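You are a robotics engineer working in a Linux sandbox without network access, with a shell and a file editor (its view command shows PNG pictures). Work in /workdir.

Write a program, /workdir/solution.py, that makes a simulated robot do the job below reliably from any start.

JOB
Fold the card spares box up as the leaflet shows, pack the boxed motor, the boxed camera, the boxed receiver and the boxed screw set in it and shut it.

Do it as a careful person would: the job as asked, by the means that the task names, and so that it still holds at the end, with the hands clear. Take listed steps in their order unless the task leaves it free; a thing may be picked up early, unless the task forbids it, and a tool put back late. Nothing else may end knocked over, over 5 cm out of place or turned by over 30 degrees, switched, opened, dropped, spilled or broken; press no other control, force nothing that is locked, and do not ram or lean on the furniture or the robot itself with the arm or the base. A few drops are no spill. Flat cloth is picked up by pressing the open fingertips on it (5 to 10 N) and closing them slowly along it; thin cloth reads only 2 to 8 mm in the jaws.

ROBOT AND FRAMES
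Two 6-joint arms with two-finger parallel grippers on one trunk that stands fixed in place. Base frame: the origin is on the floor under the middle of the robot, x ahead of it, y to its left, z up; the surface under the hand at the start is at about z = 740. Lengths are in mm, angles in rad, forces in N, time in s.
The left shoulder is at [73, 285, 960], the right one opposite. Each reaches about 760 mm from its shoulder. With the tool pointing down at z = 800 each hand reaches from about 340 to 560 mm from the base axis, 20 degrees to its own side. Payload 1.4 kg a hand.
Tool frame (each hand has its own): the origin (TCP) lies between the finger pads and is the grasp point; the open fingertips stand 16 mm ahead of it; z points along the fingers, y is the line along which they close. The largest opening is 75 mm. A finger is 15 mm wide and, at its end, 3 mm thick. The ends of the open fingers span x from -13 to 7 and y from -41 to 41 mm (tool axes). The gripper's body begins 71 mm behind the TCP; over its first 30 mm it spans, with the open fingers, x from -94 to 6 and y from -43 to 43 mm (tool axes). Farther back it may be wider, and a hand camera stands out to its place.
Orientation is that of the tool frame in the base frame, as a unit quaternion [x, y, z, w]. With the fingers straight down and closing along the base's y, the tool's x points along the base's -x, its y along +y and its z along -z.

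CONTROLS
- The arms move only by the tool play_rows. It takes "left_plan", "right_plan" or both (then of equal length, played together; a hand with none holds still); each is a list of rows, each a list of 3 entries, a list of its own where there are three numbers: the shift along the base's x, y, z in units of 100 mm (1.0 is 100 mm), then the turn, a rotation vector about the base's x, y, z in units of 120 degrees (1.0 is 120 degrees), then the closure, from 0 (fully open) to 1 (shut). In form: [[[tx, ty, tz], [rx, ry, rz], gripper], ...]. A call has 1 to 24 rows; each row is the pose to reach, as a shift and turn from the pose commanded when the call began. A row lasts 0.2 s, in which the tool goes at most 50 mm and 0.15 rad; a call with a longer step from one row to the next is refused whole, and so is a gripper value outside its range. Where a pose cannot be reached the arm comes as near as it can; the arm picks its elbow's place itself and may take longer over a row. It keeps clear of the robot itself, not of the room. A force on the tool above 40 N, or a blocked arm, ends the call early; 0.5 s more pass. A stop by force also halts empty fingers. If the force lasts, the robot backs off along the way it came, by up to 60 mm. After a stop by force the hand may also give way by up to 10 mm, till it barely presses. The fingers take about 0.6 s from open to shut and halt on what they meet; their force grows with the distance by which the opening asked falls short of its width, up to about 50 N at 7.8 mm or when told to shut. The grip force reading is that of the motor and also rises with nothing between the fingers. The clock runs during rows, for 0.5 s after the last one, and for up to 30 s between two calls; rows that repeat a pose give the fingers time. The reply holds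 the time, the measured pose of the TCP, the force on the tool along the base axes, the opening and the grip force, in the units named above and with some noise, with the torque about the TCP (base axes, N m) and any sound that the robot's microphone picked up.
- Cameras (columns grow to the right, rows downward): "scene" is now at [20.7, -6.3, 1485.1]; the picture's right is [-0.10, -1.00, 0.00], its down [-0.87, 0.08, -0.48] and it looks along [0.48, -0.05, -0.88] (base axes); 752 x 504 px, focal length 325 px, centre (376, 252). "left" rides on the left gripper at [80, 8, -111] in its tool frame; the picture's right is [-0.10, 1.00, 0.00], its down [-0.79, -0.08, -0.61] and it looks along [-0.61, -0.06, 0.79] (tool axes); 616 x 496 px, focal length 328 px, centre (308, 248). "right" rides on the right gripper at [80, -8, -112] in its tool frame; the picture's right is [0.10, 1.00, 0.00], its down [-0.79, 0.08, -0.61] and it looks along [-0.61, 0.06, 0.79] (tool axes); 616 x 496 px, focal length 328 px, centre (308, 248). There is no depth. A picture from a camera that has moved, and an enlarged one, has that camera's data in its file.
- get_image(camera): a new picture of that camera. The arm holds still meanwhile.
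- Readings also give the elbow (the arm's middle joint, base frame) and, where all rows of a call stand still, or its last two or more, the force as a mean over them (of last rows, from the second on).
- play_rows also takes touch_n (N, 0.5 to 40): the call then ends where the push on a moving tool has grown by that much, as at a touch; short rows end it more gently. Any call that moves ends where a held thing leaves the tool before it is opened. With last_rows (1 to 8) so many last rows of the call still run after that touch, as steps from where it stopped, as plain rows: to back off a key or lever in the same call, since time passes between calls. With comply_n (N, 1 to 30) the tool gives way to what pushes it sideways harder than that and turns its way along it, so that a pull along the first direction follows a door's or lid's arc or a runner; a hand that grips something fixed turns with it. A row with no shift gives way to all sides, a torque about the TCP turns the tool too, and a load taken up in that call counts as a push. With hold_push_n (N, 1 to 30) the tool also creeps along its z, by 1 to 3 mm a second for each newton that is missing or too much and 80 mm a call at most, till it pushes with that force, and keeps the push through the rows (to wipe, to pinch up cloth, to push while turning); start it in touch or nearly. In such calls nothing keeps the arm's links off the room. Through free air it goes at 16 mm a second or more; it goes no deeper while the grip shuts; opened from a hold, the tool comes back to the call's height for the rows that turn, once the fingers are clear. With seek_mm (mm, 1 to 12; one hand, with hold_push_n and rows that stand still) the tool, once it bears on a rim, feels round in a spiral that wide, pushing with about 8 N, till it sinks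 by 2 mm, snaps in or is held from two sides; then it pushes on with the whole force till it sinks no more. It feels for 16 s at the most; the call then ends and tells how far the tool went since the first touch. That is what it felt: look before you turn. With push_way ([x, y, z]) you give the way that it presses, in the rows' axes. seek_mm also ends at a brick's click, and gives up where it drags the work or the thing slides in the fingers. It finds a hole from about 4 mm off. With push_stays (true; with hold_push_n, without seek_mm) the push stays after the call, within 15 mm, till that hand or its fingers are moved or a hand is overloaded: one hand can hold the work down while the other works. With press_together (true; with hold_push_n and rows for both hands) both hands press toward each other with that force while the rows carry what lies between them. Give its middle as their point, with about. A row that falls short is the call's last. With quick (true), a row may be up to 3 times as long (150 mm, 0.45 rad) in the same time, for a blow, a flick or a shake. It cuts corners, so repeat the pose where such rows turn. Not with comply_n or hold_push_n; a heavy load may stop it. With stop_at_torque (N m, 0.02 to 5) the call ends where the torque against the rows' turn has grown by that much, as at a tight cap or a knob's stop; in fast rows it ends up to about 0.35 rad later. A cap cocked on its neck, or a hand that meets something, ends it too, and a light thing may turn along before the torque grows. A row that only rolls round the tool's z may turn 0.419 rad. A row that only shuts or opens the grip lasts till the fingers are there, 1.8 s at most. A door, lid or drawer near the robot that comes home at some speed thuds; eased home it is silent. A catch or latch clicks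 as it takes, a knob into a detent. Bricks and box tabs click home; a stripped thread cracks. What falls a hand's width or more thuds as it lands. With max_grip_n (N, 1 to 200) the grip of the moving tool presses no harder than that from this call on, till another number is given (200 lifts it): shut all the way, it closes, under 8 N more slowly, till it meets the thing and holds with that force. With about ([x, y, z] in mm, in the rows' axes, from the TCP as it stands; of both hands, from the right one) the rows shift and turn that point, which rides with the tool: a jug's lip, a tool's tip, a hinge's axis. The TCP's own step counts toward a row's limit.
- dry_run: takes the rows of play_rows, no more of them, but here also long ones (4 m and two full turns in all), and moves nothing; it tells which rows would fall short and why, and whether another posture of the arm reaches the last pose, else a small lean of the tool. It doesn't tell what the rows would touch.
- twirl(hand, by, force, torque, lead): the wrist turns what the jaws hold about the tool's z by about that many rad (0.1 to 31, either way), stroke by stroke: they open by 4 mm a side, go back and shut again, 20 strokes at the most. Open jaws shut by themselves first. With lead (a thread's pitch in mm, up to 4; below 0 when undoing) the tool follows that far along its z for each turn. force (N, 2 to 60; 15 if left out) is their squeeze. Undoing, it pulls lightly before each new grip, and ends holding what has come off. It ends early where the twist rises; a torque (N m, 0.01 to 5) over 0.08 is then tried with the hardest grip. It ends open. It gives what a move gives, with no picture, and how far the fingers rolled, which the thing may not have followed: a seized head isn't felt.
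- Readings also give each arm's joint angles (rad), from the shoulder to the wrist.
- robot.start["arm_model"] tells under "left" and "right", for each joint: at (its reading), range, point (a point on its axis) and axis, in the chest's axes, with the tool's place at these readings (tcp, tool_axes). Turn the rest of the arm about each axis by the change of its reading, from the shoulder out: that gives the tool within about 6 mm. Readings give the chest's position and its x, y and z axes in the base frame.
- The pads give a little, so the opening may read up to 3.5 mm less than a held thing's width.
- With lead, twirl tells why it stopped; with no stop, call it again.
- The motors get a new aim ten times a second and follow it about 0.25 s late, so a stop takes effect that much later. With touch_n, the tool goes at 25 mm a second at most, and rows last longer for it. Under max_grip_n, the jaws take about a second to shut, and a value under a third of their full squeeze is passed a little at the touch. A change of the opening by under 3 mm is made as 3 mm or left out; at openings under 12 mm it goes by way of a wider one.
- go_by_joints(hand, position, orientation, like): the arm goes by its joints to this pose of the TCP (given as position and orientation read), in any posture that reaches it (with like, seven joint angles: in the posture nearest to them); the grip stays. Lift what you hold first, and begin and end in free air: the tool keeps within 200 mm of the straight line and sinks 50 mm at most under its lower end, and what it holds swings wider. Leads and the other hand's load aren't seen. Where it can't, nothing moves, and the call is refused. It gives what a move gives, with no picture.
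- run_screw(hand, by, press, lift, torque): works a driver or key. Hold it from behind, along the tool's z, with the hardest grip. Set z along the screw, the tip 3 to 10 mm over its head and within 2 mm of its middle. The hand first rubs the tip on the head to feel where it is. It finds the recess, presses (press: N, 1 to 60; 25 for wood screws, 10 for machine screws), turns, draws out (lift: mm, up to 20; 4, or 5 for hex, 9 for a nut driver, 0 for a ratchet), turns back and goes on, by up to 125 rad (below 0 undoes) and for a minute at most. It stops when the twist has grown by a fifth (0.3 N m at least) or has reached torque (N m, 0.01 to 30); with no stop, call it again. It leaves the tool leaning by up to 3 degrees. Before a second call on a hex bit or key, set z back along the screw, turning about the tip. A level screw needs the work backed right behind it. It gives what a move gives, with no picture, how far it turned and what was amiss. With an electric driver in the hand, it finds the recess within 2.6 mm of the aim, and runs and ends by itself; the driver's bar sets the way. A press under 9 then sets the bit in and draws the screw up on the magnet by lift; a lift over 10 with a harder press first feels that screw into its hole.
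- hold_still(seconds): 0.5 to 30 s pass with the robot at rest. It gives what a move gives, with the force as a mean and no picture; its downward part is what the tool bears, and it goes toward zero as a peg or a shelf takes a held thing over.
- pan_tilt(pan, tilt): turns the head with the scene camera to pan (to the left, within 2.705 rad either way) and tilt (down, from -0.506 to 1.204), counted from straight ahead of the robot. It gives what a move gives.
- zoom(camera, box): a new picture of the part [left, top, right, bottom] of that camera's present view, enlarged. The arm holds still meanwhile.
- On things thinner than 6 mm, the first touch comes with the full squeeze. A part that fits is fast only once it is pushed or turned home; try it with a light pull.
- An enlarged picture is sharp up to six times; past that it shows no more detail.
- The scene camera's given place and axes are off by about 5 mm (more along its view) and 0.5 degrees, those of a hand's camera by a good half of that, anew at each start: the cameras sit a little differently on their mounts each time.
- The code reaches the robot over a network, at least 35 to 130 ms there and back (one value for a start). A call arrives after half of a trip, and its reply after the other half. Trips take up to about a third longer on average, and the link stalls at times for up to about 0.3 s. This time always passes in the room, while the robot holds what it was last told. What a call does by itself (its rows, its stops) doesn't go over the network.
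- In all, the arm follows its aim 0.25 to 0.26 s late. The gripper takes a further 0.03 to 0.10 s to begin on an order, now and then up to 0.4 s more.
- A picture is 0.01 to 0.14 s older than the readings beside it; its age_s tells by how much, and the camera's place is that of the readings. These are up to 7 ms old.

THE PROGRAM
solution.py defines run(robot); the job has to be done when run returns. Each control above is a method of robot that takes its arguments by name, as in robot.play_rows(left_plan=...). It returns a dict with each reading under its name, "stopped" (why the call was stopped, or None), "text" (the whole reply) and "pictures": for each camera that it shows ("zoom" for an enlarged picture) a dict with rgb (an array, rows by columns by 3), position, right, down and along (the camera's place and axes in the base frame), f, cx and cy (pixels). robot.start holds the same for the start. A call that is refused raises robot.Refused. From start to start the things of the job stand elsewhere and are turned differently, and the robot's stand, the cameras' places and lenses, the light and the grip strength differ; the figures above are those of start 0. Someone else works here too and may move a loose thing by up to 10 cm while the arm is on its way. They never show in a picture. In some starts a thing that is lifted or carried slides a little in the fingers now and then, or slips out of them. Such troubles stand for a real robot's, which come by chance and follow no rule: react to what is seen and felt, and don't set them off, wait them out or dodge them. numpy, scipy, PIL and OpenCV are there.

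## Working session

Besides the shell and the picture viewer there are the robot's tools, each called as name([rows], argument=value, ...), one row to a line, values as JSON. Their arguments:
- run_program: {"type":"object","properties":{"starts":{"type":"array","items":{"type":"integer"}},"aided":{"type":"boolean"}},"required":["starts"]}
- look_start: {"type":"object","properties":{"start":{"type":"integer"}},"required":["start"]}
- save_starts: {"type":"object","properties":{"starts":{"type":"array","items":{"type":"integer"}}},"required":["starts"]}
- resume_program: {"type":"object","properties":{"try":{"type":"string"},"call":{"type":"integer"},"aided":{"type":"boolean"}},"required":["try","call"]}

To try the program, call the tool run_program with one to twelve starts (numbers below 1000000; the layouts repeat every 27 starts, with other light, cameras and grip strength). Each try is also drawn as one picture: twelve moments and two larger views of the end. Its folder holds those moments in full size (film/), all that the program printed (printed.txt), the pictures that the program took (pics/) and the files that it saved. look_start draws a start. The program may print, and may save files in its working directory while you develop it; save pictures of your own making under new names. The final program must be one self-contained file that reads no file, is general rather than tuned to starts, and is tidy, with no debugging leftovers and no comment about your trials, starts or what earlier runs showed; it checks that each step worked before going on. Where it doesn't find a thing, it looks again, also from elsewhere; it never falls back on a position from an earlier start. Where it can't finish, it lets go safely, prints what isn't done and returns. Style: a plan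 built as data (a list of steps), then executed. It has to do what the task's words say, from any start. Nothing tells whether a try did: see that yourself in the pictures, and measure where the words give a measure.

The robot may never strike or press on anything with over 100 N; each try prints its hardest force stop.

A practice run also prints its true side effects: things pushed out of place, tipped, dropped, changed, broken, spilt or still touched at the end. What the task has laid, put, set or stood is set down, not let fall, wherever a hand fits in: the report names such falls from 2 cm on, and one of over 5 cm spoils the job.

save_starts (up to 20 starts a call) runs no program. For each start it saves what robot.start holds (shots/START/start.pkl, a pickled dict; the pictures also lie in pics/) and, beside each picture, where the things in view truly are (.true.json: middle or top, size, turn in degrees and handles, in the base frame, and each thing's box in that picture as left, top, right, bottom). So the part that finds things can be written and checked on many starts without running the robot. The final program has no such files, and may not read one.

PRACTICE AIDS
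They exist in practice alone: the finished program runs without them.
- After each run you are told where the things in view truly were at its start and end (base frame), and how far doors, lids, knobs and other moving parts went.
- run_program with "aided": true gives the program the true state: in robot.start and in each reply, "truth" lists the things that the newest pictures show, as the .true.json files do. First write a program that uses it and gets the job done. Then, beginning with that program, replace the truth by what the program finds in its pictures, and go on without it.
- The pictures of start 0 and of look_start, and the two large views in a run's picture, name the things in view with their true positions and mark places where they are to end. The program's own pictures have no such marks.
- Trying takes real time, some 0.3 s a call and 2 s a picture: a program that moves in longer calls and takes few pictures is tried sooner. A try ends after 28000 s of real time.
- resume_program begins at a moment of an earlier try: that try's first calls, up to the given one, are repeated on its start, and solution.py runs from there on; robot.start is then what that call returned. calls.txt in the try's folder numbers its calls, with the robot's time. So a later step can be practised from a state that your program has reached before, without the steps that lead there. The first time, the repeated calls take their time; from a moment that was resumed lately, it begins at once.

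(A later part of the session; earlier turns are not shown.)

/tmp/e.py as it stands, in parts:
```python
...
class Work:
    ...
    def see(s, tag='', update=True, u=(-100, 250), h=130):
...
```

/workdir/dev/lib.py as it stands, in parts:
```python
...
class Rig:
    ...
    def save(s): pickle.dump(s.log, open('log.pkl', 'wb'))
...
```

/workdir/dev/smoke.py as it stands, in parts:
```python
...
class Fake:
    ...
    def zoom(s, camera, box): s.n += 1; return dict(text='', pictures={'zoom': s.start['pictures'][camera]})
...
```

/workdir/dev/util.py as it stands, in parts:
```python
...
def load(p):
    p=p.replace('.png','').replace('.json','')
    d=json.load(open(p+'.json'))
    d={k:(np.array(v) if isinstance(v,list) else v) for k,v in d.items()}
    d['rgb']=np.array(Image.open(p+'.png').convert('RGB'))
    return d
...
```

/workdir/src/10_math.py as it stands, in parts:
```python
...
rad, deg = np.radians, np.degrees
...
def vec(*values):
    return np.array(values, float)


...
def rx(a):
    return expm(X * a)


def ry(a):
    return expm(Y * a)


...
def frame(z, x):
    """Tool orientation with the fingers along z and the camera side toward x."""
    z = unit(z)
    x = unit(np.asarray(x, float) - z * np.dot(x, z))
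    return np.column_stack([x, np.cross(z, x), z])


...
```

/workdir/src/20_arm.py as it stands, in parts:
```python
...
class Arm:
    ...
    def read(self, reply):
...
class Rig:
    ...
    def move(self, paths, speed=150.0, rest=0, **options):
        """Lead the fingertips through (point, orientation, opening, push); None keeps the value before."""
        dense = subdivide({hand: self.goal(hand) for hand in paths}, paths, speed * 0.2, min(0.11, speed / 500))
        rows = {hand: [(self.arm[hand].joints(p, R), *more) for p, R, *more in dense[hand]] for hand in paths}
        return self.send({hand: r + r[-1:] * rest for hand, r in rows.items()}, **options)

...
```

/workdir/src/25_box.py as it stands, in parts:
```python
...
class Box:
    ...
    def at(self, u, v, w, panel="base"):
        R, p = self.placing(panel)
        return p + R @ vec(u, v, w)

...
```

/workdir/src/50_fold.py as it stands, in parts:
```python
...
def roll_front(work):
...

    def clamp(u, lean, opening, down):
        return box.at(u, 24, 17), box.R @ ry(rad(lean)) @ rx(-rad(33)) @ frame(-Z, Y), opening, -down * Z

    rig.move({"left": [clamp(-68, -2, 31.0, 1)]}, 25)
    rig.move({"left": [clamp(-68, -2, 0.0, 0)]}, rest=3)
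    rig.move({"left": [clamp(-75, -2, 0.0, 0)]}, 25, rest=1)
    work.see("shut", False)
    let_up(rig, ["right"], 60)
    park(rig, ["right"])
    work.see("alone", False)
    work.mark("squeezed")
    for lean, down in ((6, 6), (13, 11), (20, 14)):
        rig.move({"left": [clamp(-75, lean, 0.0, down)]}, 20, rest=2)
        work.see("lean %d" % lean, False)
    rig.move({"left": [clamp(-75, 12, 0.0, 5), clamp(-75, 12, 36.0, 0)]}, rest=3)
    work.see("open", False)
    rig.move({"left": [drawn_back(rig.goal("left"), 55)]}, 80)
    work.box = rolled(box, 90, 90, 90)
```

resume_program(try="034_start1", call=214, aided=true)

```text
start 1: the program ran to its end; ended at 526 s after 34 calls; force stops 0; side effects: none; picture: runs/053_start1/film.png
truly, at the start (base frame, mm): card spares box middle [364.0, 94.0, 741.0], turned -83.0 degrees; boxed motor middle [292.0, -143.0, 759.0], turned -96.0 degrees; card spares box inside top [366.0, 94.0, 743.0], turned -83.0 degrees; boxed camera middle [289.0, -233.0, 758.0], turned -88.0 degrees; boxed receiver middle [384.0, -148.0, 754.0], turned -96.0 degrees; boxed screw set middle [381.0, -238.0, 755.0], turned -88.0 degrees; card spares box right front ear middle [277.0, -36.0, 741.0], turned to -0.0 degrees (shut 90.0, open 0.0); card spares box front wall middle [266.0, 82.0, 741.0], turned to -0.0 degrees (shut 90.0, open 0.0); card spares box wall top middle [240.0, 79.0, 741.0], turned to -0.0 degrees (shut 90.0, open 0.0); card spares box inner wall middle [215.0, 76.0, 741.0], turned to 0.0 degrees (shut 90.0, open 0.0); card spares box right side middle [378.0, -24.0, 741.0], turned to 0.0 degrees (shut 90.0, open 0.0); card spares box left front ear middle [249.0, 200.0, 741.0], turned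 to -0.0 degrees (shut 90.0, open 0.0); order tray middle [337.0, -191.0, 745.0], turned -92.0 degrees; card spares box left side middle [350.0, 212.0, 741.0], turned to 0.0 degrees (shut 90.0, open 0.0); card spares box right back ear middle [476.0, -12.0, 741.0], turned to 0.0 degrees (shut 90.0, open 0.0); card spares box back wall middle [463.0, 106.0, 741.0], turned to -0.0 degrees (shut 90.0, open 0.0)
truly, at the end (base frame, mm): card spares box middle [391.0, 109.0, 741.0], turned -104.0 degrees; boxed motor middle [292.0, -143.0, 759.0], turned -96.0 degrees; card spares box inside top [392.0, 109.0, 743.0], turned -104.0 degrees; boxed camera middle [289.0, -233.0, 758.0], turned -88.0 degrees; boxed receiver middle [384.0, -148.0, 754.0], turned -96.0 degrees; boxed screw set middle [381.0, -238.0, 755.0], turned -88.0 degrees; card spares box left front ear middle [335.0, 193.0, 764.0], turned to 89.6 degrees (shut 90.0, open 0.0); card spares box left side middle [413.0, 203.0, 764.0], turned to 89.4 degrees (shut 90.0, open 0.0); card spares box wall top middle [319.0, 126.0, 787.0], turned to 80.4 degrees (shut 90.0, open 0.0); card spares box front wall middle [316.0, 127.0, 764.0], turned to 89.4 degrees (shut 90.0, open 0.0); card spares box inner wall middle [323.0, 126.0, 766.0], turned to 98.6 degrees (shut 90.0, open 0.0); order tray middle [337.0, -191.0, 745.0], turned -92.0 degrees; card spares box left back ear middle [490.0, 161.0, 764.0], turned to 62.9 degrees (shut 90.0, open 0.0); card spares box right front ear middle [303.0, 61.0, 764.0], turned to 89.6 degrees (shut 90.0, open 0.0); landing pad middle [557.0, -363.0, 764.0], its own corners [[566.0, -369.0, 741.0], [483.0, -275.0, 750.0], [546.0, -312.0, 830.0], [661.0, -477.0, 741.0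]], 19% lying open; card spares box right side middle [368.0, 16.0, 764.0], turned to 90.4 degrees (shut 90.0, open 0.0)
truly, parts that move: card spares box right front ear turns from 90 (shut) to 0 (open) degrees: -0 at the start, -0 to 93.5 on the way, 89.6 at the end; card spares box front wall turns from 90 (shut) to 0 (open) degrees: -0 at the start, -0 to 90.7 on the way, 89.4 at the end; card spares box wall top turns from 90 (shut) to 0 (open) degrees: -0 at the start, -0 to 97.9 on the way, 80.4 at the end; card spares box inner wall turns from 90 (shut) to 0 (open) degrees: 0 at the start, 0 to 107.1 on the way, 98.6 at the end; card spares box right side turns from 90 (shut) to 0 (open) degrees: 0 at the start, 0 to 90.4 on the way, 90.4 at the end; card spares box left front ear turns from 90 (shut) to 0 (open) degrees: -0 at the start, -0 to 94 on the way, 89.6 at the end; card spares box left side turns from 90 (shut) to 0 (open) degrees: 0 at the start, 0 to 90.2 on the way, 89.4 at the end; card spares box right back ear turns from 90 (shut) to 0 (open) degrees: 0 at the start, 0 to 79 on the way, 78.8 at the end
```

```bash
cd /workdir; dev/o
```

```text
== 053_start1
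215 start | box 380,112,741 -100 0  F=48.2 in=1.4 L=86.8 top=1.4 | 
  # 222 left hand out of reach, approached as far as the arm can: row 4 (row 4: the arm would meet the robot's body; short by 3.0 mm and 0.0 rad)
224 113 | box 380,112,741 -100 0  F=90.7 in=12.6 L=85.3 R=85.6 top=19.3 | L [-82.8  15.5  88.2] l-5,35 o50.2 g0 F[-7 -1 -1] R [ 42.9 -47.6   1.9] l-3,-29 o74.8 g0 F[ 1 -2 23]
226 157 | box 380,112,741 -100 0  F=90.7 in=13.0 L=85.4 R=85.7 top=54.6 | L [-62.6  16.4  67.5] l-5,34 o50.3 g0 F[-5 -2  4] R [ 42.8 -47.6   1.9] l-3,-29 o74.8 g1 F[-1 -1 22]
228 203 | box 380,112,741 -100 0  F=89.1 in=14.1 L=90.2 R=90.2 top=97.6 | L [-60.2  15.   35.7] l-5,34 o47.6 g1 F[ 0 -1  5] R [ 42.7 -47.7   1.8] l-3,-29 o74.8 g0 F[ 0 -1 23]
230 237 | box 380,112,741 -100 0  F=89.3 in=46.2 L=90.2 R=90.2 top=97.9 | L [-65.6  12.8  23.4] l-4,35 o28.4 g2 F[0 0 8] R [ 42.7 -47.7   1.8] l-3,-29 o74.8 g1 F[ 0 -2 23]
234 shut | box 381,112,741 -100 0  F=90.0 in=97.2 L=89.5 R=90.2 top=73.1 | L [-71.5  13.   21.8] l-3,36 o13.4 g59 F[-2  2  4] R [ 42.8 -47.8   1.6] l-3,-29 o74.8 g0 F[ 0 -3 23]
237 alone | box 381,113,743 -100 1  F=89.8 in=107.1 L=89.2 R=90.2 top=73.2 | L [-74.3  13.1  21.7] l-2,36 o8.5 g59 F[1 0 3]
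MARK squeezed call 237
239 lean 6 | box 394,106,741 -103 0  F=90.5 in=106.3 L=89.2 R=90.2 top=74.0 | L [-58.8  14.5  20.9] l3,35 o8.7 g60 F[-4 -1  8]
241 lean 13 | box 414,99,741 -104 0  F=90.6 in=104.9 L=89.3 R=90.3 top=75.5 | L [-38.   14.1  20.6] l6,35 o9.0 g60 F[-6 -2 11]
  # 242 heard: click, click
243 lean 20 | box 427,96,741 -104 0  F=90.6 in=100.0 L=89.4 R=90.4 top=80.5 | L [-26.7  13.9  20.4] l11,35 o10.5 g59 F[-7 -1 16]
245 open | box 391,109,741 -103 0  F=89.4 in=98.6 L=89.4 R=90.4 top=80.4 | L [-72.6  17.9  15.5] l12,35 o35.5 g0 F[ 0  0 -2]
248 rolled | box 391,109,741 -104 0  F=89.4 in=98.6 L=89.4 R=90.4 top=80.4 | 
MARK rolled call 248
```

```bash
cd /workdir
python3 - <<'E'
p='/workdir/src/50_fold.py'; s=open(p).read()
s=s.replace('''    def clamp(u, lean, opening, down):
        return box.at(u, 24, 17), box.R @ ry(rad(lean)) @ rx(-rad(33)) @ frame(-Z, Y), opening, -down * Z
''','''    def clamp(u, lean, opening, down, twist=0.0):
        return box.at(u, 24, 17), box.R @ ry(rad(lean)) @ rx(-rad(33)) @ frame(-Z, Y), opening, box.R @ vec(-twist, 0, -down)
''')
s=s.replace('''    for lean, down in ((6, 6), (13, 11), (20, 14)):
        rig.move({"left": [clamp(-75, lean, 0.0, down)]}, 20, rest=2)
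        work.see("lean %d" % lean, False)
    rig.move({"left": [clamp(-75, 12, 0.0, 5), clamp(-75, 12, 36.0, 0)]}, rest=3)''','''    rig.move({"left": [clamp(-75, 1, 0.0, 8, 2), clamp(-75, 7, 0.0, 13, 6), clamp(-75, 14, 0.0, 16, 9)]}, 20, rest=3)
    work.see("leant", False)
    rig.move({"left": [clamp(-75, 12, 0.0, 8, 5), clamp(-75, 12, 36.0, 0)]}, rest=3)''')
open(p,'w').write(s)
E
ls shots/0 shots/0/pics; python3 - <<'E'
from PIL import Image, ImageDraw
import glob
W=Image.new('RGB',(376*4,252*3))
for k,i in enumerate([0,2,3,4,5,6,7,8,12,13,20,26]):
    im=Image.open(glob.glob('/workdir/shots/%d/pics/*scene.png'%i)[0]).convert('RGB').resize((376,252),Image.LANCZOS); ImageDraw.Draw(im).text((2,2),str(i),fill='yellow'); W.paste(im,((k%4)*376,(k//4)*252))
W.save('/workdir/pics/m.png')
E
```

```text
shots/0:
pics
start.pkl

shots/0/pics:
000_left.json
000_left.png
000_left.true.json
000_right.json
000_right.png
000_right.true.json
000_scene.json
000_scene.png
000_scene.true.json
```

View /workdir/pics/m.png

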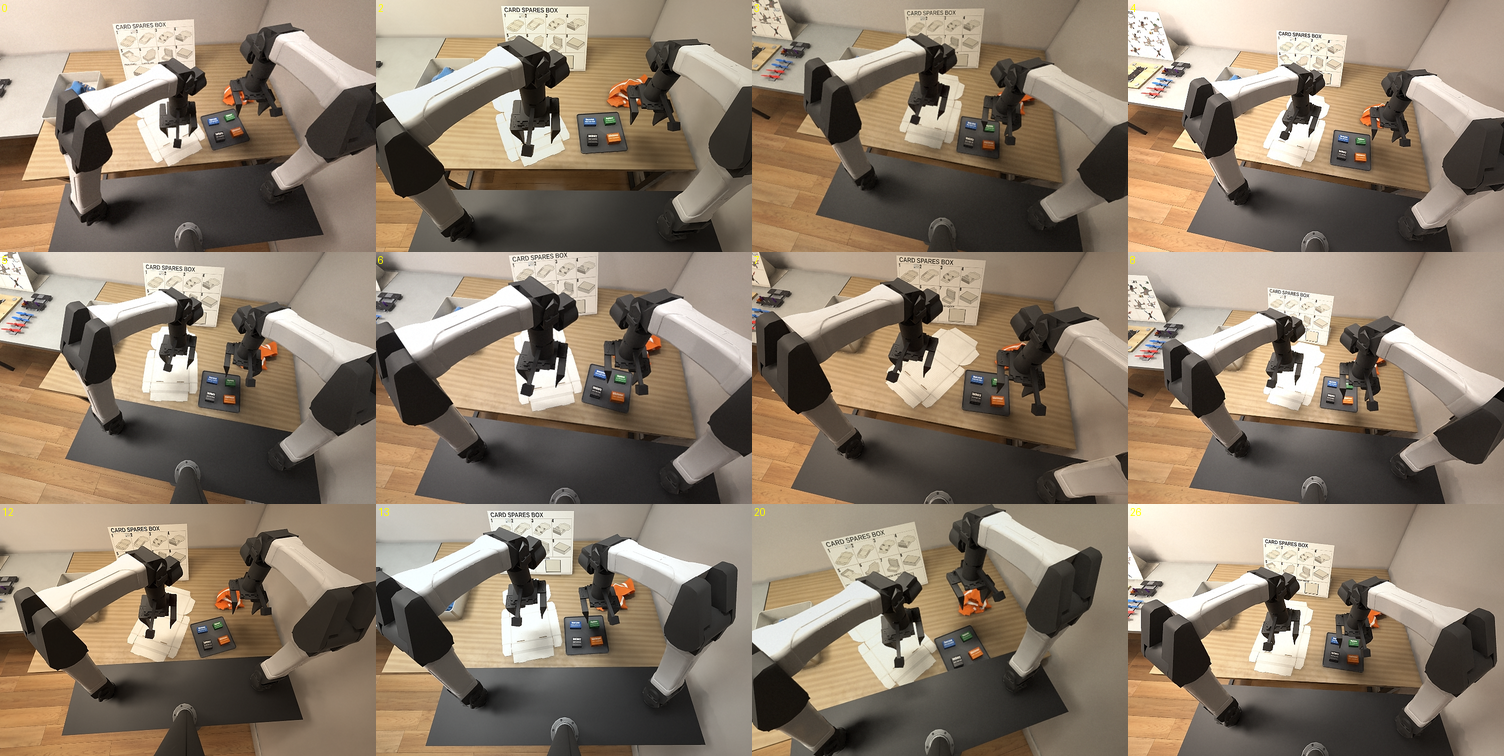

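```bash
cd /workdir; python3 - <<'E'
import json,glob,collections
names=collections.Counter()
for i in range(27):
    T={}
    for f in glob.glob('shots/%d/pics/*.true.json'%i):
        t=json.load(open(f)); t=t['things'] if isinstance(t,dict) else t
        for a in t: T[a['name']]=a
    names.update(k for k in T if 'card spares' not in k)
    def g(n): 
        a=T.get(n); return '%4d,%4d %4d'%(*a['centre'][:2],(a.get('yaw') or 0)+90) if a else ' '*14
    c=json.load(open('shots/%d/pics/000_scene.json'%i))
    print(i,'| box',g('card spares box'),'| tray',g('order tray'),'| pad',g('landing pad'),'| f %.0f'%c['f'], [ (k[:10],[round(x) for x in T[k]['centre'][:2]]) for k in T if 'card spares' not in k and 'boxed' not in k and k not in ('order tray','landing pad')])
print(names)
E
cat shots/1/pics/000_scene.true.json | head -c 1500
```

```text
0 | box  415,  50   23 | tray  392,-228   10 | pad                | f 325 []
1 | box  364,  94    7 | tray  337,-191   -2 | pad                | f 295 []
2 | box  474, 155   25 | tray  443,-159    4 | pad  657,-313   90 | f 380 []
3 | box  448, 151   -4 | tray  372,-103    1 | pad                | f 326 []
4 | box  415, 190   -8 | tray  371,-114    0 | pad                | f 309 []
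5 | box  397, 174   10 | tray  326, -94    1 | pad                | f 313 []
6 | box  437, 150   20 | tray  400,-132   -8 | pad  607,-263   90 | f 370 []
7 | box  456, 159  -31 | tray  399,-124    2 | pad                | f 371 []
8 | box  455, 180  -11 | tray  393, -92   -2 | pad                | f 295 []
9 | box  368,  89    2 | tray  265,-185   -6 | pad                | f 373 []
10 | box  328, 172  -30 | tray  276, -98   -8 | pad                | f 366 []
11 | box  358,  63    9 | tray  290,-207    1 | pad  507,-363   90 | f 289 []
12 | box  375, 120  -22 | tray  315,-164   13 | pad                | f 297 []
13 | box  395, 168   11 | tray  348,-101    3 | pad                | f 330 []
14 | box  431, 114    5 | tray  364,-141    1 | pad  607,-313   90 | f 304 []
15 | box  432, 197  -13 | tray  384,-130    5 | pad                | f 339 []
16 | box  453, 171   17 | tray  407,-116   -2 | pad                | f 381 []
17 | box  386, 141  -22 | tray  331,-174    6 | pad  557,-313   90 | f 347 []
18 | box  478, 155    7 | tray  442,-136   -2 | pad                | f 291 []
19 | box  456, 191   18 | tray  393,-104   -7 | pad                | f 345 []
20 | box  363,  84   26 | tray  265,-198    6 | pad                | f 343 []
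21 | box  414, 203   -9 | tray  324, -89   -7 | pad                | f 381 []
22 | box  454, 147  -24 | tray  378,-129   17 | pad  607,-263   90 | f 304 []
23 | box  451,  51   -4 | tray  376,-211  -13 | pad                | f 381 []
24 | box  415, 155   12 | tray  348,-158    3 | pad  557,-313   90 | f 380 []
25 | box  390, 115  -15 | tray  348,-148    1 | pad                | f 354 []
26 | box  423, 204   -6 | tray  386,-124   -6 | pad                | f 320 []
Counter({'boxed motor': 27, 'boxed camera': 27, 'boxed receiver': 27, 'boxed screw set': 27, 'order tray': 27, 'landing pad': 7})
{"time_s": 0.0, "things": [{"name": "card spares box", "centre": [364.0, 94.0, 741.0], "size": [193.0, 153.0, 3.0], "yaw": -83.0, "tilt": 0, "foot_top_z": [740.0, 743.0], "box": [320, 229, 393, 280]}, {"name": "boxed motor", "centre": [292.0, -143.0, 759.0], "size": [44.0, 44.0, 30.0], "yaw": -96.0, "tilt": 0, "foot_top_z": [744.0, 774.0], "box": [433, 276, 455, 299]}, {"name": "card spares box inside", "top": [366.0, 94.0, 743.0], "size": [166.0, 116.0], "yaw": -83.0}, {"name": "boxed camera", "centre": [289.0, -233.0, 758.0], "size": [52.0, 38.0, 28.0], "yaw": -88.0, "tilt": 0, "foot_top_z": [744.0, 772.0], "box": [467, 284, 491, 304]}, {"name": "boxed receiver", "centre": [384.0, -148.0, 754.0], "size": [54.0, 34.0, 20.0], "yaw": -96.0, "tilt": 0, "foot_top_z": [744.0, 764.0], "box": [435, 248, 458, 266]}, {"name": "boxed screw set", "centre": [381.0, -238.0, 755.0], "size": [48.0, 34.0, 22.0], "yaw": -88.0, "tilt": 0, "foot_top_z": [744.0, 766.0], "box": [470, 254, 490, 271]}, {"name": "card spares box right front ear", "centre": [277.0, -36.0, 741.0], "handles": [[255.0, -35.0, 741.0]], "moves": "turns", "axis": [-0.12, 0.99, 0.0], "pivot": [306.0, -34.0, 741.0], "now": -0.0, "shut_open":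 [90.0, 0.0], "box": [394, 279, 409, 301]}, {"name": "card spares box front wall", "centre": [266.0, 82.0, 741.0], "moves": "turns", "axis": [-0.12, 0.99, 0.0], "pivot": [288.0, 85.0, 741.0], "now": -0.0, "shut_open": [90.0, 0.0], "box": [318, 278, 394, 297]}, {"name": "card spares box w
```

```bash
cd /workdir; du -sh runs keep; for d in runs/*/ keep/*/; do n=$(ls $d/pics 2>/dev/null | grep -c zoom.png); [ $n -gt 0 ] && echo -n "$d:$n "; done; echo; python3 - <<'E'
import pickle,glob
L=pickle.load(open('keep/044_start1/log.pkl','rb')); print(len(L['cams']), L['cams'][0].keys(), [c['n'] for c in L['cams']])
print(sorted(f.split('/')[-1] for f in glob.glob('keep/044_start1/pics/*.png'))[-45:])
print(open(sorted(glob.glob('keep/044_start1/pics/*zoom.json'))[-1]).read()[:600])
E
```

```text
236M	runs
55M	keep
runs/003_start0/:2 runs/043_start1/:15 runs/044_start1/:62 runs/045_start1/:21 runs/046_start1/:22 runs/047_start1/:19 runs/048_start1/:19 runs/049_start1/:15 runs/050_start1/:11 runs/051_start1/:13 runs/052_start1/:15 runs/053_start1/:13 keep/044_start1/:62 keep/048_start1/:19 
61 dict_keys(['n', 'p', 'R', 'f', 'centre', 'T', 'kind', 'q', 'width', 'error', 'goal', 'force']) [314, 321, 322, 327, 330, 333, 338, 339, 343, 350, 355, 358, 365, 370, 371, 373, 378, 381, 388, 393, 394, 395, 397, 402, 404, 406, 407, 417, 418, 419, 425, 428, 431, 437, 440, 443, 449, 452, 455, 461, 464, 469, 470, 481, 485, 488, 491, 493, 496, 498, 500, 502, 504, 506, 508, 511, 513, 515, 518, 522, 524]
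['428_zoom.png', '431_zoom.png', '439_zoom.png', '444_zoom.png', '445_zoom.png', '446_zoom.png', '448_zoom.png', '453_zoom.png', '455_zoom.png', '457_zoom.png', '458_zoom.png', '469_zoom.png', '470_zoom.png', '471_zoom.png', '477_zoom.png', '480_zoom.png', '483_zoom.png', '490_zoom.png', '493_zoom.png', '496_zoom.png', '502_zoom.png', '505_zoom.png', '508_zoom.png', '514_zoom.png', '518_zoom.png', '523_zoom.png', '524_zoom.png', '535_zoom.png', '539_zoom.png', '542_zoom.png', '545_zoom.png', '548_zoom.png', '551_zoom.png', '553_zoom.png', '555_zoom.png', '557_zoom.png', '559_zoom.png', '561_zoom.png', '563_zoom.png', '566_zoom.png', '568_zoom.png', '570_zoom.png', '574_zoom.png', '578_zoom.png', '580_zoom.png']
{"position": [17.0, 9.5, 1482.1], "right": [0.1491, -0.9888, 0.0], "down": [-0.8878, -0.1339, -0.4403], "along": [0.4353, 0.0656, -0.8979], "f": 1767.4, "cx": 379.0, "cy": 384.0, "age_s": 0.031}
```

```bash
cd /workdir; ls runs/028_start1 runs/044_start1; for r in 006 028 029 030 031 034 038; do f=$(ls runs/${r}_*/*.py 2>/dev/null | head -1); [ -n "$f" ] && { echo "## $r"; sed -n '/^def experiment/,$p' $f; }; done; cat dev/off.py | head -12; for r in 028 030 031; do cut -c1-210 runs/${r}_start1/out.txt | head -24; done
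```

```text
runs/028_start1:
calls.txt
film.png
log.pkl
out.txt
printed.txt
solution.py

runs/044_start1:
calls.txt
film
film.png
log.pkl
out.txt
pics
printed.txt
solution.py
## 006
def experiment(rig, st):
    park(rig)
    middle, angle = find_blank(rig)
    dbg('blank', middle, float(deg(angle))); SPY.show()
    for h in HANDS: calibrate(rig, h, middle, angle)
    mark(rig, 'cal', middle=middle, angle=angle)
    rng = np.random.default_rng(1)
    for h in HANDS:
        a = rig.arm[h]
        for i in range(4):
            p = vec(*middle, 800) + vec(rng.uniform(-80, 0), SIDE[h] * rng.uniform(40, 140), 0); R = rx(-SIDE[h] * .4) @ DOWN
            rig.travel({h: (p, R, 0.)}); e = [a.pose()[0] - p]
            for k in range(4): rig.settle([h], .5, 1); e.append(a.pose()[0] - p)
            dbg(h, *e)
        park(rig, [h])
## 028
def experiment(rig, st):
    w = Work(rig, st)
    goal = vec(379, 128) + w.off if SMOKE in (True, False) else vec(*SMOKE)
    for i in range(2):
        slide_blank(w, goal, rad(-14)); w.see('slid')
    w.mark('slid')
    prise_sides(w)
    crease_hard(w, 'left', 'left side', (20, 20, -28, -1), 55); w.expect(right_side=20); w.see('left')
    g = scoop(w, 'left', 'right side', (0, 22, 33, 1), 45.6); w.see('pinched', False)
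    crease_hard(w, 'left', 'right side', g, 40); park(rig); w.see('right')
    w.mark('sides')
    for hand in HANDS:
        for end in ('front', 'back'):
            fold_ear(w, hand, end); park(rig); w.see('ear')
    w.mark('ears')
## 029
def experiment(rig, st):
    w = Work(rig, st); w.expect(right_side=86, right_back_ear=-12)
    for hand in HANDS:
        for end in ('front', 'back'):
            fold_ear(w, hand, end); park(rig); w.see('ear')
    w.mark('ears')
## 030
def experiment(rig, st):
    w = Work(rig, st); w.expect(right_side=75, right_back_ear=79)
    for h in HANDS: rig.travel({h: lifted(rig.goal(h), -30)})
    fold_ear(w, 'left', 'front'); park(rig); w.see('ear'); w.mark('ears')
    raise_front(w); park(rig); w.see('front'); w.mark('front')
## 031
def experiment(rig, st):
    w = Work(rig, st)
    raise_front(w); park(rig); w.see('front'); w.mark('front')
## 034
def experiment(rig, st):
    w = Work(rig, st)
    straighten_sides(w); park(rig); w.see('sides'); w.mark('upright'); bend_front(w); roll_front(w); park(rig); w.see('rolled'); w.mark('rolled')
## 038
def experiment(rig, st):
    ONLY[:] = ['wall', 'back ear', 'lid', 'wing', 'tuck']
    w = Work(rig, st); w.expect(right_back_ear=79)
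    seat_tabs(w); park(rig, ['left']); w.see('seated')
    firm_ear(w, 'left'); firm_ear(w, 'right'); park(rig); w.see('firm'); w.mark('firm')
    take_box(w); m = vec(370, 135); carry_box(w, m, bearing(m, 32), 18); w.see('pitched'); w.mark('pitched')
    raise_lid(w); park(rig, ['left']); carry_box(w, m, bearing(m, 7)); w.see('raised'); w.peek('lid'); w.mark('raised')
    fold_wing(w, 'left wing'); park(rig, ['left']); w.see('left wing'); w.peek('left wing'); w.mark('lwing')
"""offline helpers"""
import glob, numpy as np
np.set_printoptions(suppress=True, precision=1, linewidth=200)
src=''.join(open(f).read() for f in sorted(glob.glob('/workdir/src/*.py')))
def dbg(*a): pass
exec(src)
def sl(h,tip,R):
    q=inverse(h,tip-R@TCP_TO_TIP,R); m=np.minimum(q-JOINT_LOW,JOINT_HIGH-q); return deg(m.min()), int(m.argmin())
import sys as _s, types as _t
_m=_t.ModuleType('solution'); _m.__dict__.update(globals()); _s.modules['solution']=_m; S=_m
_src=open('/workdir/dev/smoke.py').read(); exec(_src[_src.index('def spheres'):_src.index('class Fake')])
def ik(h,pose):
45 slid | box 374,113,742 -94 0   | 
53 slid | box 377,122,742 -99 0   | 
MARK slid call 53
73 laid | box 375,117,744 -99 2  B=3 F=1 lbe=1 L=51 R=19 | L [ 17.  101.   21.6] l-33,37 o2 F[ 3  1 -1]
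81 left | box 376,123,741 -99 0  B=2 lbe=-10 lfe=-9 L=85 lid=-1 R=19 | L [ 1.7 99.9 68.8] l-29,5 o36 F[ 2 -1 -1]
87 pinched | box 380,128,741 -101 0  B=2 L=85 rlw=1 R=36 | L [   0.5 -114.3   21.3] l-47,-52 o3 F[ 1 -6 -2]
98 right | box 380,117,741 -100 0  B=2 lbe=-10 lfe=-9 L=85 rfe=-12 | 
MARK sides call 98
107 left front ear | box 380,117,741 -100 0  B=2 lbe=-10 lfe=2 L=119 rbe=-12 rfe=-12 R=86 | L [-45.1  87.6  34.6] l-1,10 o0 F[-3  2  2] R [ 32.  -52.2   1.8] l-2,-23 o0 F[ 1  1 21]
111 ear | box 375,117,741 -97 0  B=2 lbe=-10 lfe=1 L=87 rfe=-12 | 
120 left back ear | box 374,117,742 -97 0  lbe=13 L=101 rbe=-12 rfe=-12 R=86 | L [66.3 98.7 30.2] l-8,9 o0 F[6 1 0] R [-38.6 -52.8   1.8] l1,-19 o0 F[ 0  1 23]
124 ear | box 374,101,741 -102 0  B=1 lbe=2 lfe=1 L=87 rfe=-12 | 
133 right front ear | box 374,101,741 -102 0  B=1 in=1 lbe=2 lfe=1 L=87 rbe=-12 rfe=14 R=98 | L [31.3 49.1  3.6] l1,20 o0 F[-2  1 24] R [ -83.1 -105.5   33.9] l8,-8 o0 F[-3  2  3]
137 ear | box 377,110,742 -107 0  lbe=2 lfe=1 L=87 rfe=2 R=88 | 
146 right back ear | box 376,110,741 -107 0  B=1 lbe=2 lfe=1 L=87 rbe=159 rfe=2 R=80 | L [-39.1  48.9   4. ] l1,20 o0 F[-1  1 25] R [ 49.  -77.2  30.1] l-4,-18 o0 F[ 4  3 -1]
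150 ear | box 376,110,741 -107 0  lbe=2 lfe=1 L=87 rfe=2 R=79 | 
MARK ears call 150
171 left front ear | box 384,113,741 -100 0  B=2 lbe=63 lfe=145 L=78 rbe=79 rfe=66 R=75 | L [-32.7  65.5  30.4] l-24,-13 o0 F[-2  0  1] R [ 32.2 -51.9   1.1] l-1,-21 o0 F[ 1 -1 23]
175 ear | box 384,113,741 -101 0  B=2 lbe=63 lfe=76 L=78 rfe=66 | 
MARK ears call 175
186 under | box 386,116,742 -101 0  B=2 F=-1 lfe=76 L=78 rbe=79 rfe=66 R=46 | L [-157.8   91.     5.6] l0,38 o0 F[0 8 3] R [   3.3 -114.3   22.6] l-13,-44 o2 F[ 0 -2  4]
190 rests | box 388,116,742 -99 0  B=2 lfe=76 L=78 rbe=79 rfe=66 R=68 | L [-157.2   86.8    5.9] l0,39 o0 F[ 0  2 -1] R [  -7.9 -125.5   66. ] l-9,-23 o30 F[ 2  3 -2]
  # 194 stops so far: 1, the hardest at 40 N | stopped in row 9 (right hand): the force on the tool passed its limit at 40 N (the readings are from after the stop); the commanded pose is now the measured one
195 held | box 389,115,741 -99 0  B=2 lbe=63 lfe=76 L=78 rbe=79 rfe=66 R=68 | L [-159.6   79.7   11.7] l0,41 o0 F[-1  0  1] R [ 8.  -8.6  6.8] l-0,-21 o75 F[ 0 -1  3]
  # 196 stops so far: 1, the hardest at 40 N
197 35 | box 389,115,741 -99 0  B=2 lbe=63 lfe=76 L=78 rbe=79 rfe=66 R=68 | L [-124.    75.3   48.3] l-5,42 o0 F[ 0  0 -1] R [ 8.1 -8.4  7.2] l-0,-21 o75 F[ 0 -1  0]
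  # 198 stops so far: 1, the hardest at 40 N
199 70 | box 389,115,741 -99 0  B=2 lbe=63 lfe=76 L=78 rbe=79 rfe=66 R=68 | L [-63.6  80.1  88.6] l-8,35 o0 F[ 1  1 -3] R [ 8.1 -8.4  7.2] l-0,-21 o75 F[0 0 1]
  # 200 stops so far: 1, the hardest at 40 N
201 over | box 389,115,742 -99 0  B=2 lbe=63 lfe=76 L=79 rbe=79 rfe=66 R=68 | L [-24.   87.8  39.5] l-4,16 o0 F[0 2 8] R [ 8.1 -8.4  7.2] l-0,-21 o75 F[0 0 0]
  # 202 stops so far: 1, the hardest at 40 N
  # 203 stops so far: 1, the hardest at 40 N
  # 204 stops so far: 1, the hardest at 40 N
205 front | box 389,115,741 -99 0  B=2 lbe=63 lfe=76 L=79 rfe=66 | 
MARK front call 205
186 under | box 391,115,772 -101 9  B=4 lfe=76 L=78 rbe=79 rfe=66 rlw=1 R=70 | L [-157.1   92.3    5.7] l-0,38 o0 F[-1 10  5] R [  -3.1 -101.8   68.6] l-2,-15 o2 F[-2 -3  0]
190 rests | box 379,115,748 -101 5  B=5 lfe=76 L=78 rbe=79 rfe=66 R=77 | L [-154.6   89.4    5.6] l-1,38 o0 F[0 3 2] R [ -24.6 -113.6   75.1] l-7,-16 o30 F[1 3 0]
195 held | box 375,111,741 -99 0  B=4 F=12 in=2 lbe=63 lfe=76 L=78 rbe=79 rfe=66 R=77 top=3 | L [-158.9   83.8    6.4] l1,39 o0 F[-1  3 -1] R [  5.7 -22.5   1.1] l-4,-25 o75 F[ 0  1 21]
197 35 | box 375,111,741 -99 0  B=4 F=38 in=3 lbe=63 lfe=76 L=78 rbe=79 rfe=68 R=75 top=5 | L [-145.    84.5   33. ] l1,37 o0 F[-7  8 -2] R [  6.  -22.9   0.9] l-5,-25 o75 F[-1 -1 24]
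199 70 | box 375,110,741 -99 0  B=4 F=91 in=5 lbe=63 lfe=92 L=78 rbe=79 rfe=92 R=74 top=6 | L [-86.4  75.8  79.6] l-3,34 o0 F[-3  1 -3] R [  6.2 -22.8   1. ] l-5,-25 o75 F[-1  0 22]
201 over | box 376,110,741 -99 0  B=4 F=97 in=9 lbe=63 lfe=125 L=75 rbe=79 rfe=118 R=72 top=14 | L [-75.   65.1  73.9] l6,27 o0 F[-11   1  12] R [  6.5 -22.9   0.9] l-5,-25 o75 F[ 0 -1 22]
205 front | box 377,110,741 -100 0  B=3 F=51 in=1 lbe=63 lfe=76 L=73 rfe=73 top=1 | 
MARK front call 205
```

```bash
cd /workdir; cat runs/*/out.txt | grep -o "out of reach.*" | cut -c1-200 | sort | uniq | head -12; python3 - <<'E'
import pickle,glob,collections
c=collections.Counter()
for f in glob.glob('runs/*/log.pkl'):
    try: L=pickle.load(open(f,'rb'))
    except Exception: continue
    if isinstance(L,dict):
        for e in L['log']:
            if e.get('stopped'): c[e['stopped'][:110]]+=1
            keys=set(e)
for k,v in c.most_common(14): print(v,k)
print(keys)
L=pickle.load(open('runs/053_start1/log.pkl','rb'))
print([ {k:v for k,v in e.items() if not k.startswith(('left_','right_','truth'))} for e in L['log'] if 'heard' in e])
E
```

```text
out of reach, approached as far as the arm can: row 1 (row 1: the arm would meet the other arm; short by 11.0 mm and 0.017 rad)
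out of reach, approached as far as the arm can: row 1 (row 1: the arm would meet the other arm; short by 16.0 mm and 0.035 rad)
out of reach, approached as far as the arm can: row 1 (row 1: the arm would meet the other arm; short by 19.0 mm and 0.052 rad)
out of reach, approached as far as the arm can: row 1 (row 1: the arm would meet the other arm; short by 9.0 mm and 0.017 rad)
out of reach, approached as far as the arm can: row 12 (row 12: the arm would meet the other arm; short by 5.0 mm and 0.0 rad)
out of reach, approached as far as the arm can: row 13 (row 13: the arm would meet the other arm; short by 19.0 mm and 0.052 rad)
out of reach, approached as far as the arm can: row 22 (row 22: the arm would meet the other arm; short by 2.0 mm and 0.052 rad)
out of reach, approached as far as the arm can: row 4 (row 4: the arm would meet the other arm; short by 31.0 mm and 0.087 rad)
out of reach, approached as far as the arm can: row 4 (row 4: the arm would meet the robot's body; short by 3.0 mm and 0.0 rad)
out of reach, approached as far as the arm can: row 6 (row 6: the arm would meet the robot's body; short by 5.0 mm and 0.0 rad)
6 stopped in row 24 (left hand): the arm was blocked (hand on something outside); the commanded pose is now the 
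2 stopped in row 7 (left hand): the held thing left the tool; the commanded pose is now the measured one
1 stopped in row 6 (left hand): the force on the tool passed its limit at 42 N (the readings are from after the 
1 stopped in row 11 (left hand): the arm was blocked (hand on something outside); the commanded pose is now the 
1 stopped in row 4 (left hand): the arm was blocked (hand on something outside); the commanded pose is now the m
1 stopped in row 3 (left hand): the held thing left the tool; the commanded pose is now the measured one
1 stopped in row 13 (right hand): the arm was blocked; the commanded pose is now the measured one
1 stopped in row 5 (left hand): the force on the tool passed its limit at 43 N (the readings are from after the 
1 stopped in row 8 (left hand): the force on the tool passed its limit at 45 N (the readings are from after the 
1 stopped in row 5 (right hand): the arm was blocked (hand on something outside); the commanded pose is now the 
1 stopped in row 9 (right hand): the force on the tool passed its limit at 40 N (the readings are from after the
1 stopped in row 9 (left hand): the held thing left the tool; the commanded pose is now the measured one
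1 stopped in row 7 (right hand): the held thing left the tool; the commanded pose is now the measured one
1 stopped in row 1 (left hand): the arm was blocked (hand on something outside); the commanded pose is now the m
{'name', 'truth', 'stopped', '5.97 times; it has an f, cx and cy of its own', 'n'}
[{'stopped': None, 't': 518.1, "left joints allow a turn about the tool's z of": [0.524, -3.665], 'chest position': [-0.4, -0.1, 959.9], 'chest axes': [[1.0, 0.0, 0.0004], [0.0, 1.0, 0.0001], [-0.0004, -0.0001, 1.0]], 'head pan, tilt': [0.15, 1.115], 'heard': 'click, click', 'n': 242, 'name': 'play_rows'}]
```

```bash
cd /workdir; sed -n '219,225p' runs/053_start1/calls.txt | cut -c1-200; python3 - <<'E'
import pickle,numpy as np
L=pickle.load(open('runs/053_start1/log.pkl','rb'))
for e in L['log']:
    if 219<=e['n']<=223 and 't' in e: print(e['n'],e['t'],e['left_position'],e['left_elbow'],np.round(e['left_joint angles'],2))
E
grep -l "meet the other arm" runs/*/out.txt
```

```text
219 484.7 s play_rows
220 485.5 s play_rows
221 490.3 s play_rows
222 491.7 s play_rows
223 495.3 s play_rows
224 495.4 s zoom
225 497.4 s play_rows
219 484.7 [298.6, 327.3, 997.1] [59.0, 300.2, 1223.0] [-0.11 -0.08  0.    1.82  1.26  1.54 -0.13]
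220 485.5 [298.6, 327.5, 997.6] [59.0, 300.2, 1223.0] [-0.11 -0.08  0.    1.82  1.26  1.54 -0.13]
221 490.3 [210.9, 171.3, 867.0] [5.0, 327.0, 1210.8] [ 0.46 -0.31  0.    2.56  0.74  1.04 -1.27]
222 491.7 [207.5, 171.9, 819.0] [36.1, 311.9, 1219.9] [ 0.46 -0.18  0.    2.69  0.47  1.03 -1.27]
223 495.3 [307.6, 154.3, 837.5] [108.9, 282.8, 1221.9] [ 0.34  0.12  0.    2.32  0.56  0.99 -1.42]
runs/011_start1/out.txt
runs/032_start1/out.txt
runs/039_start1/out.txt
runs/041_start1/out.txt
```

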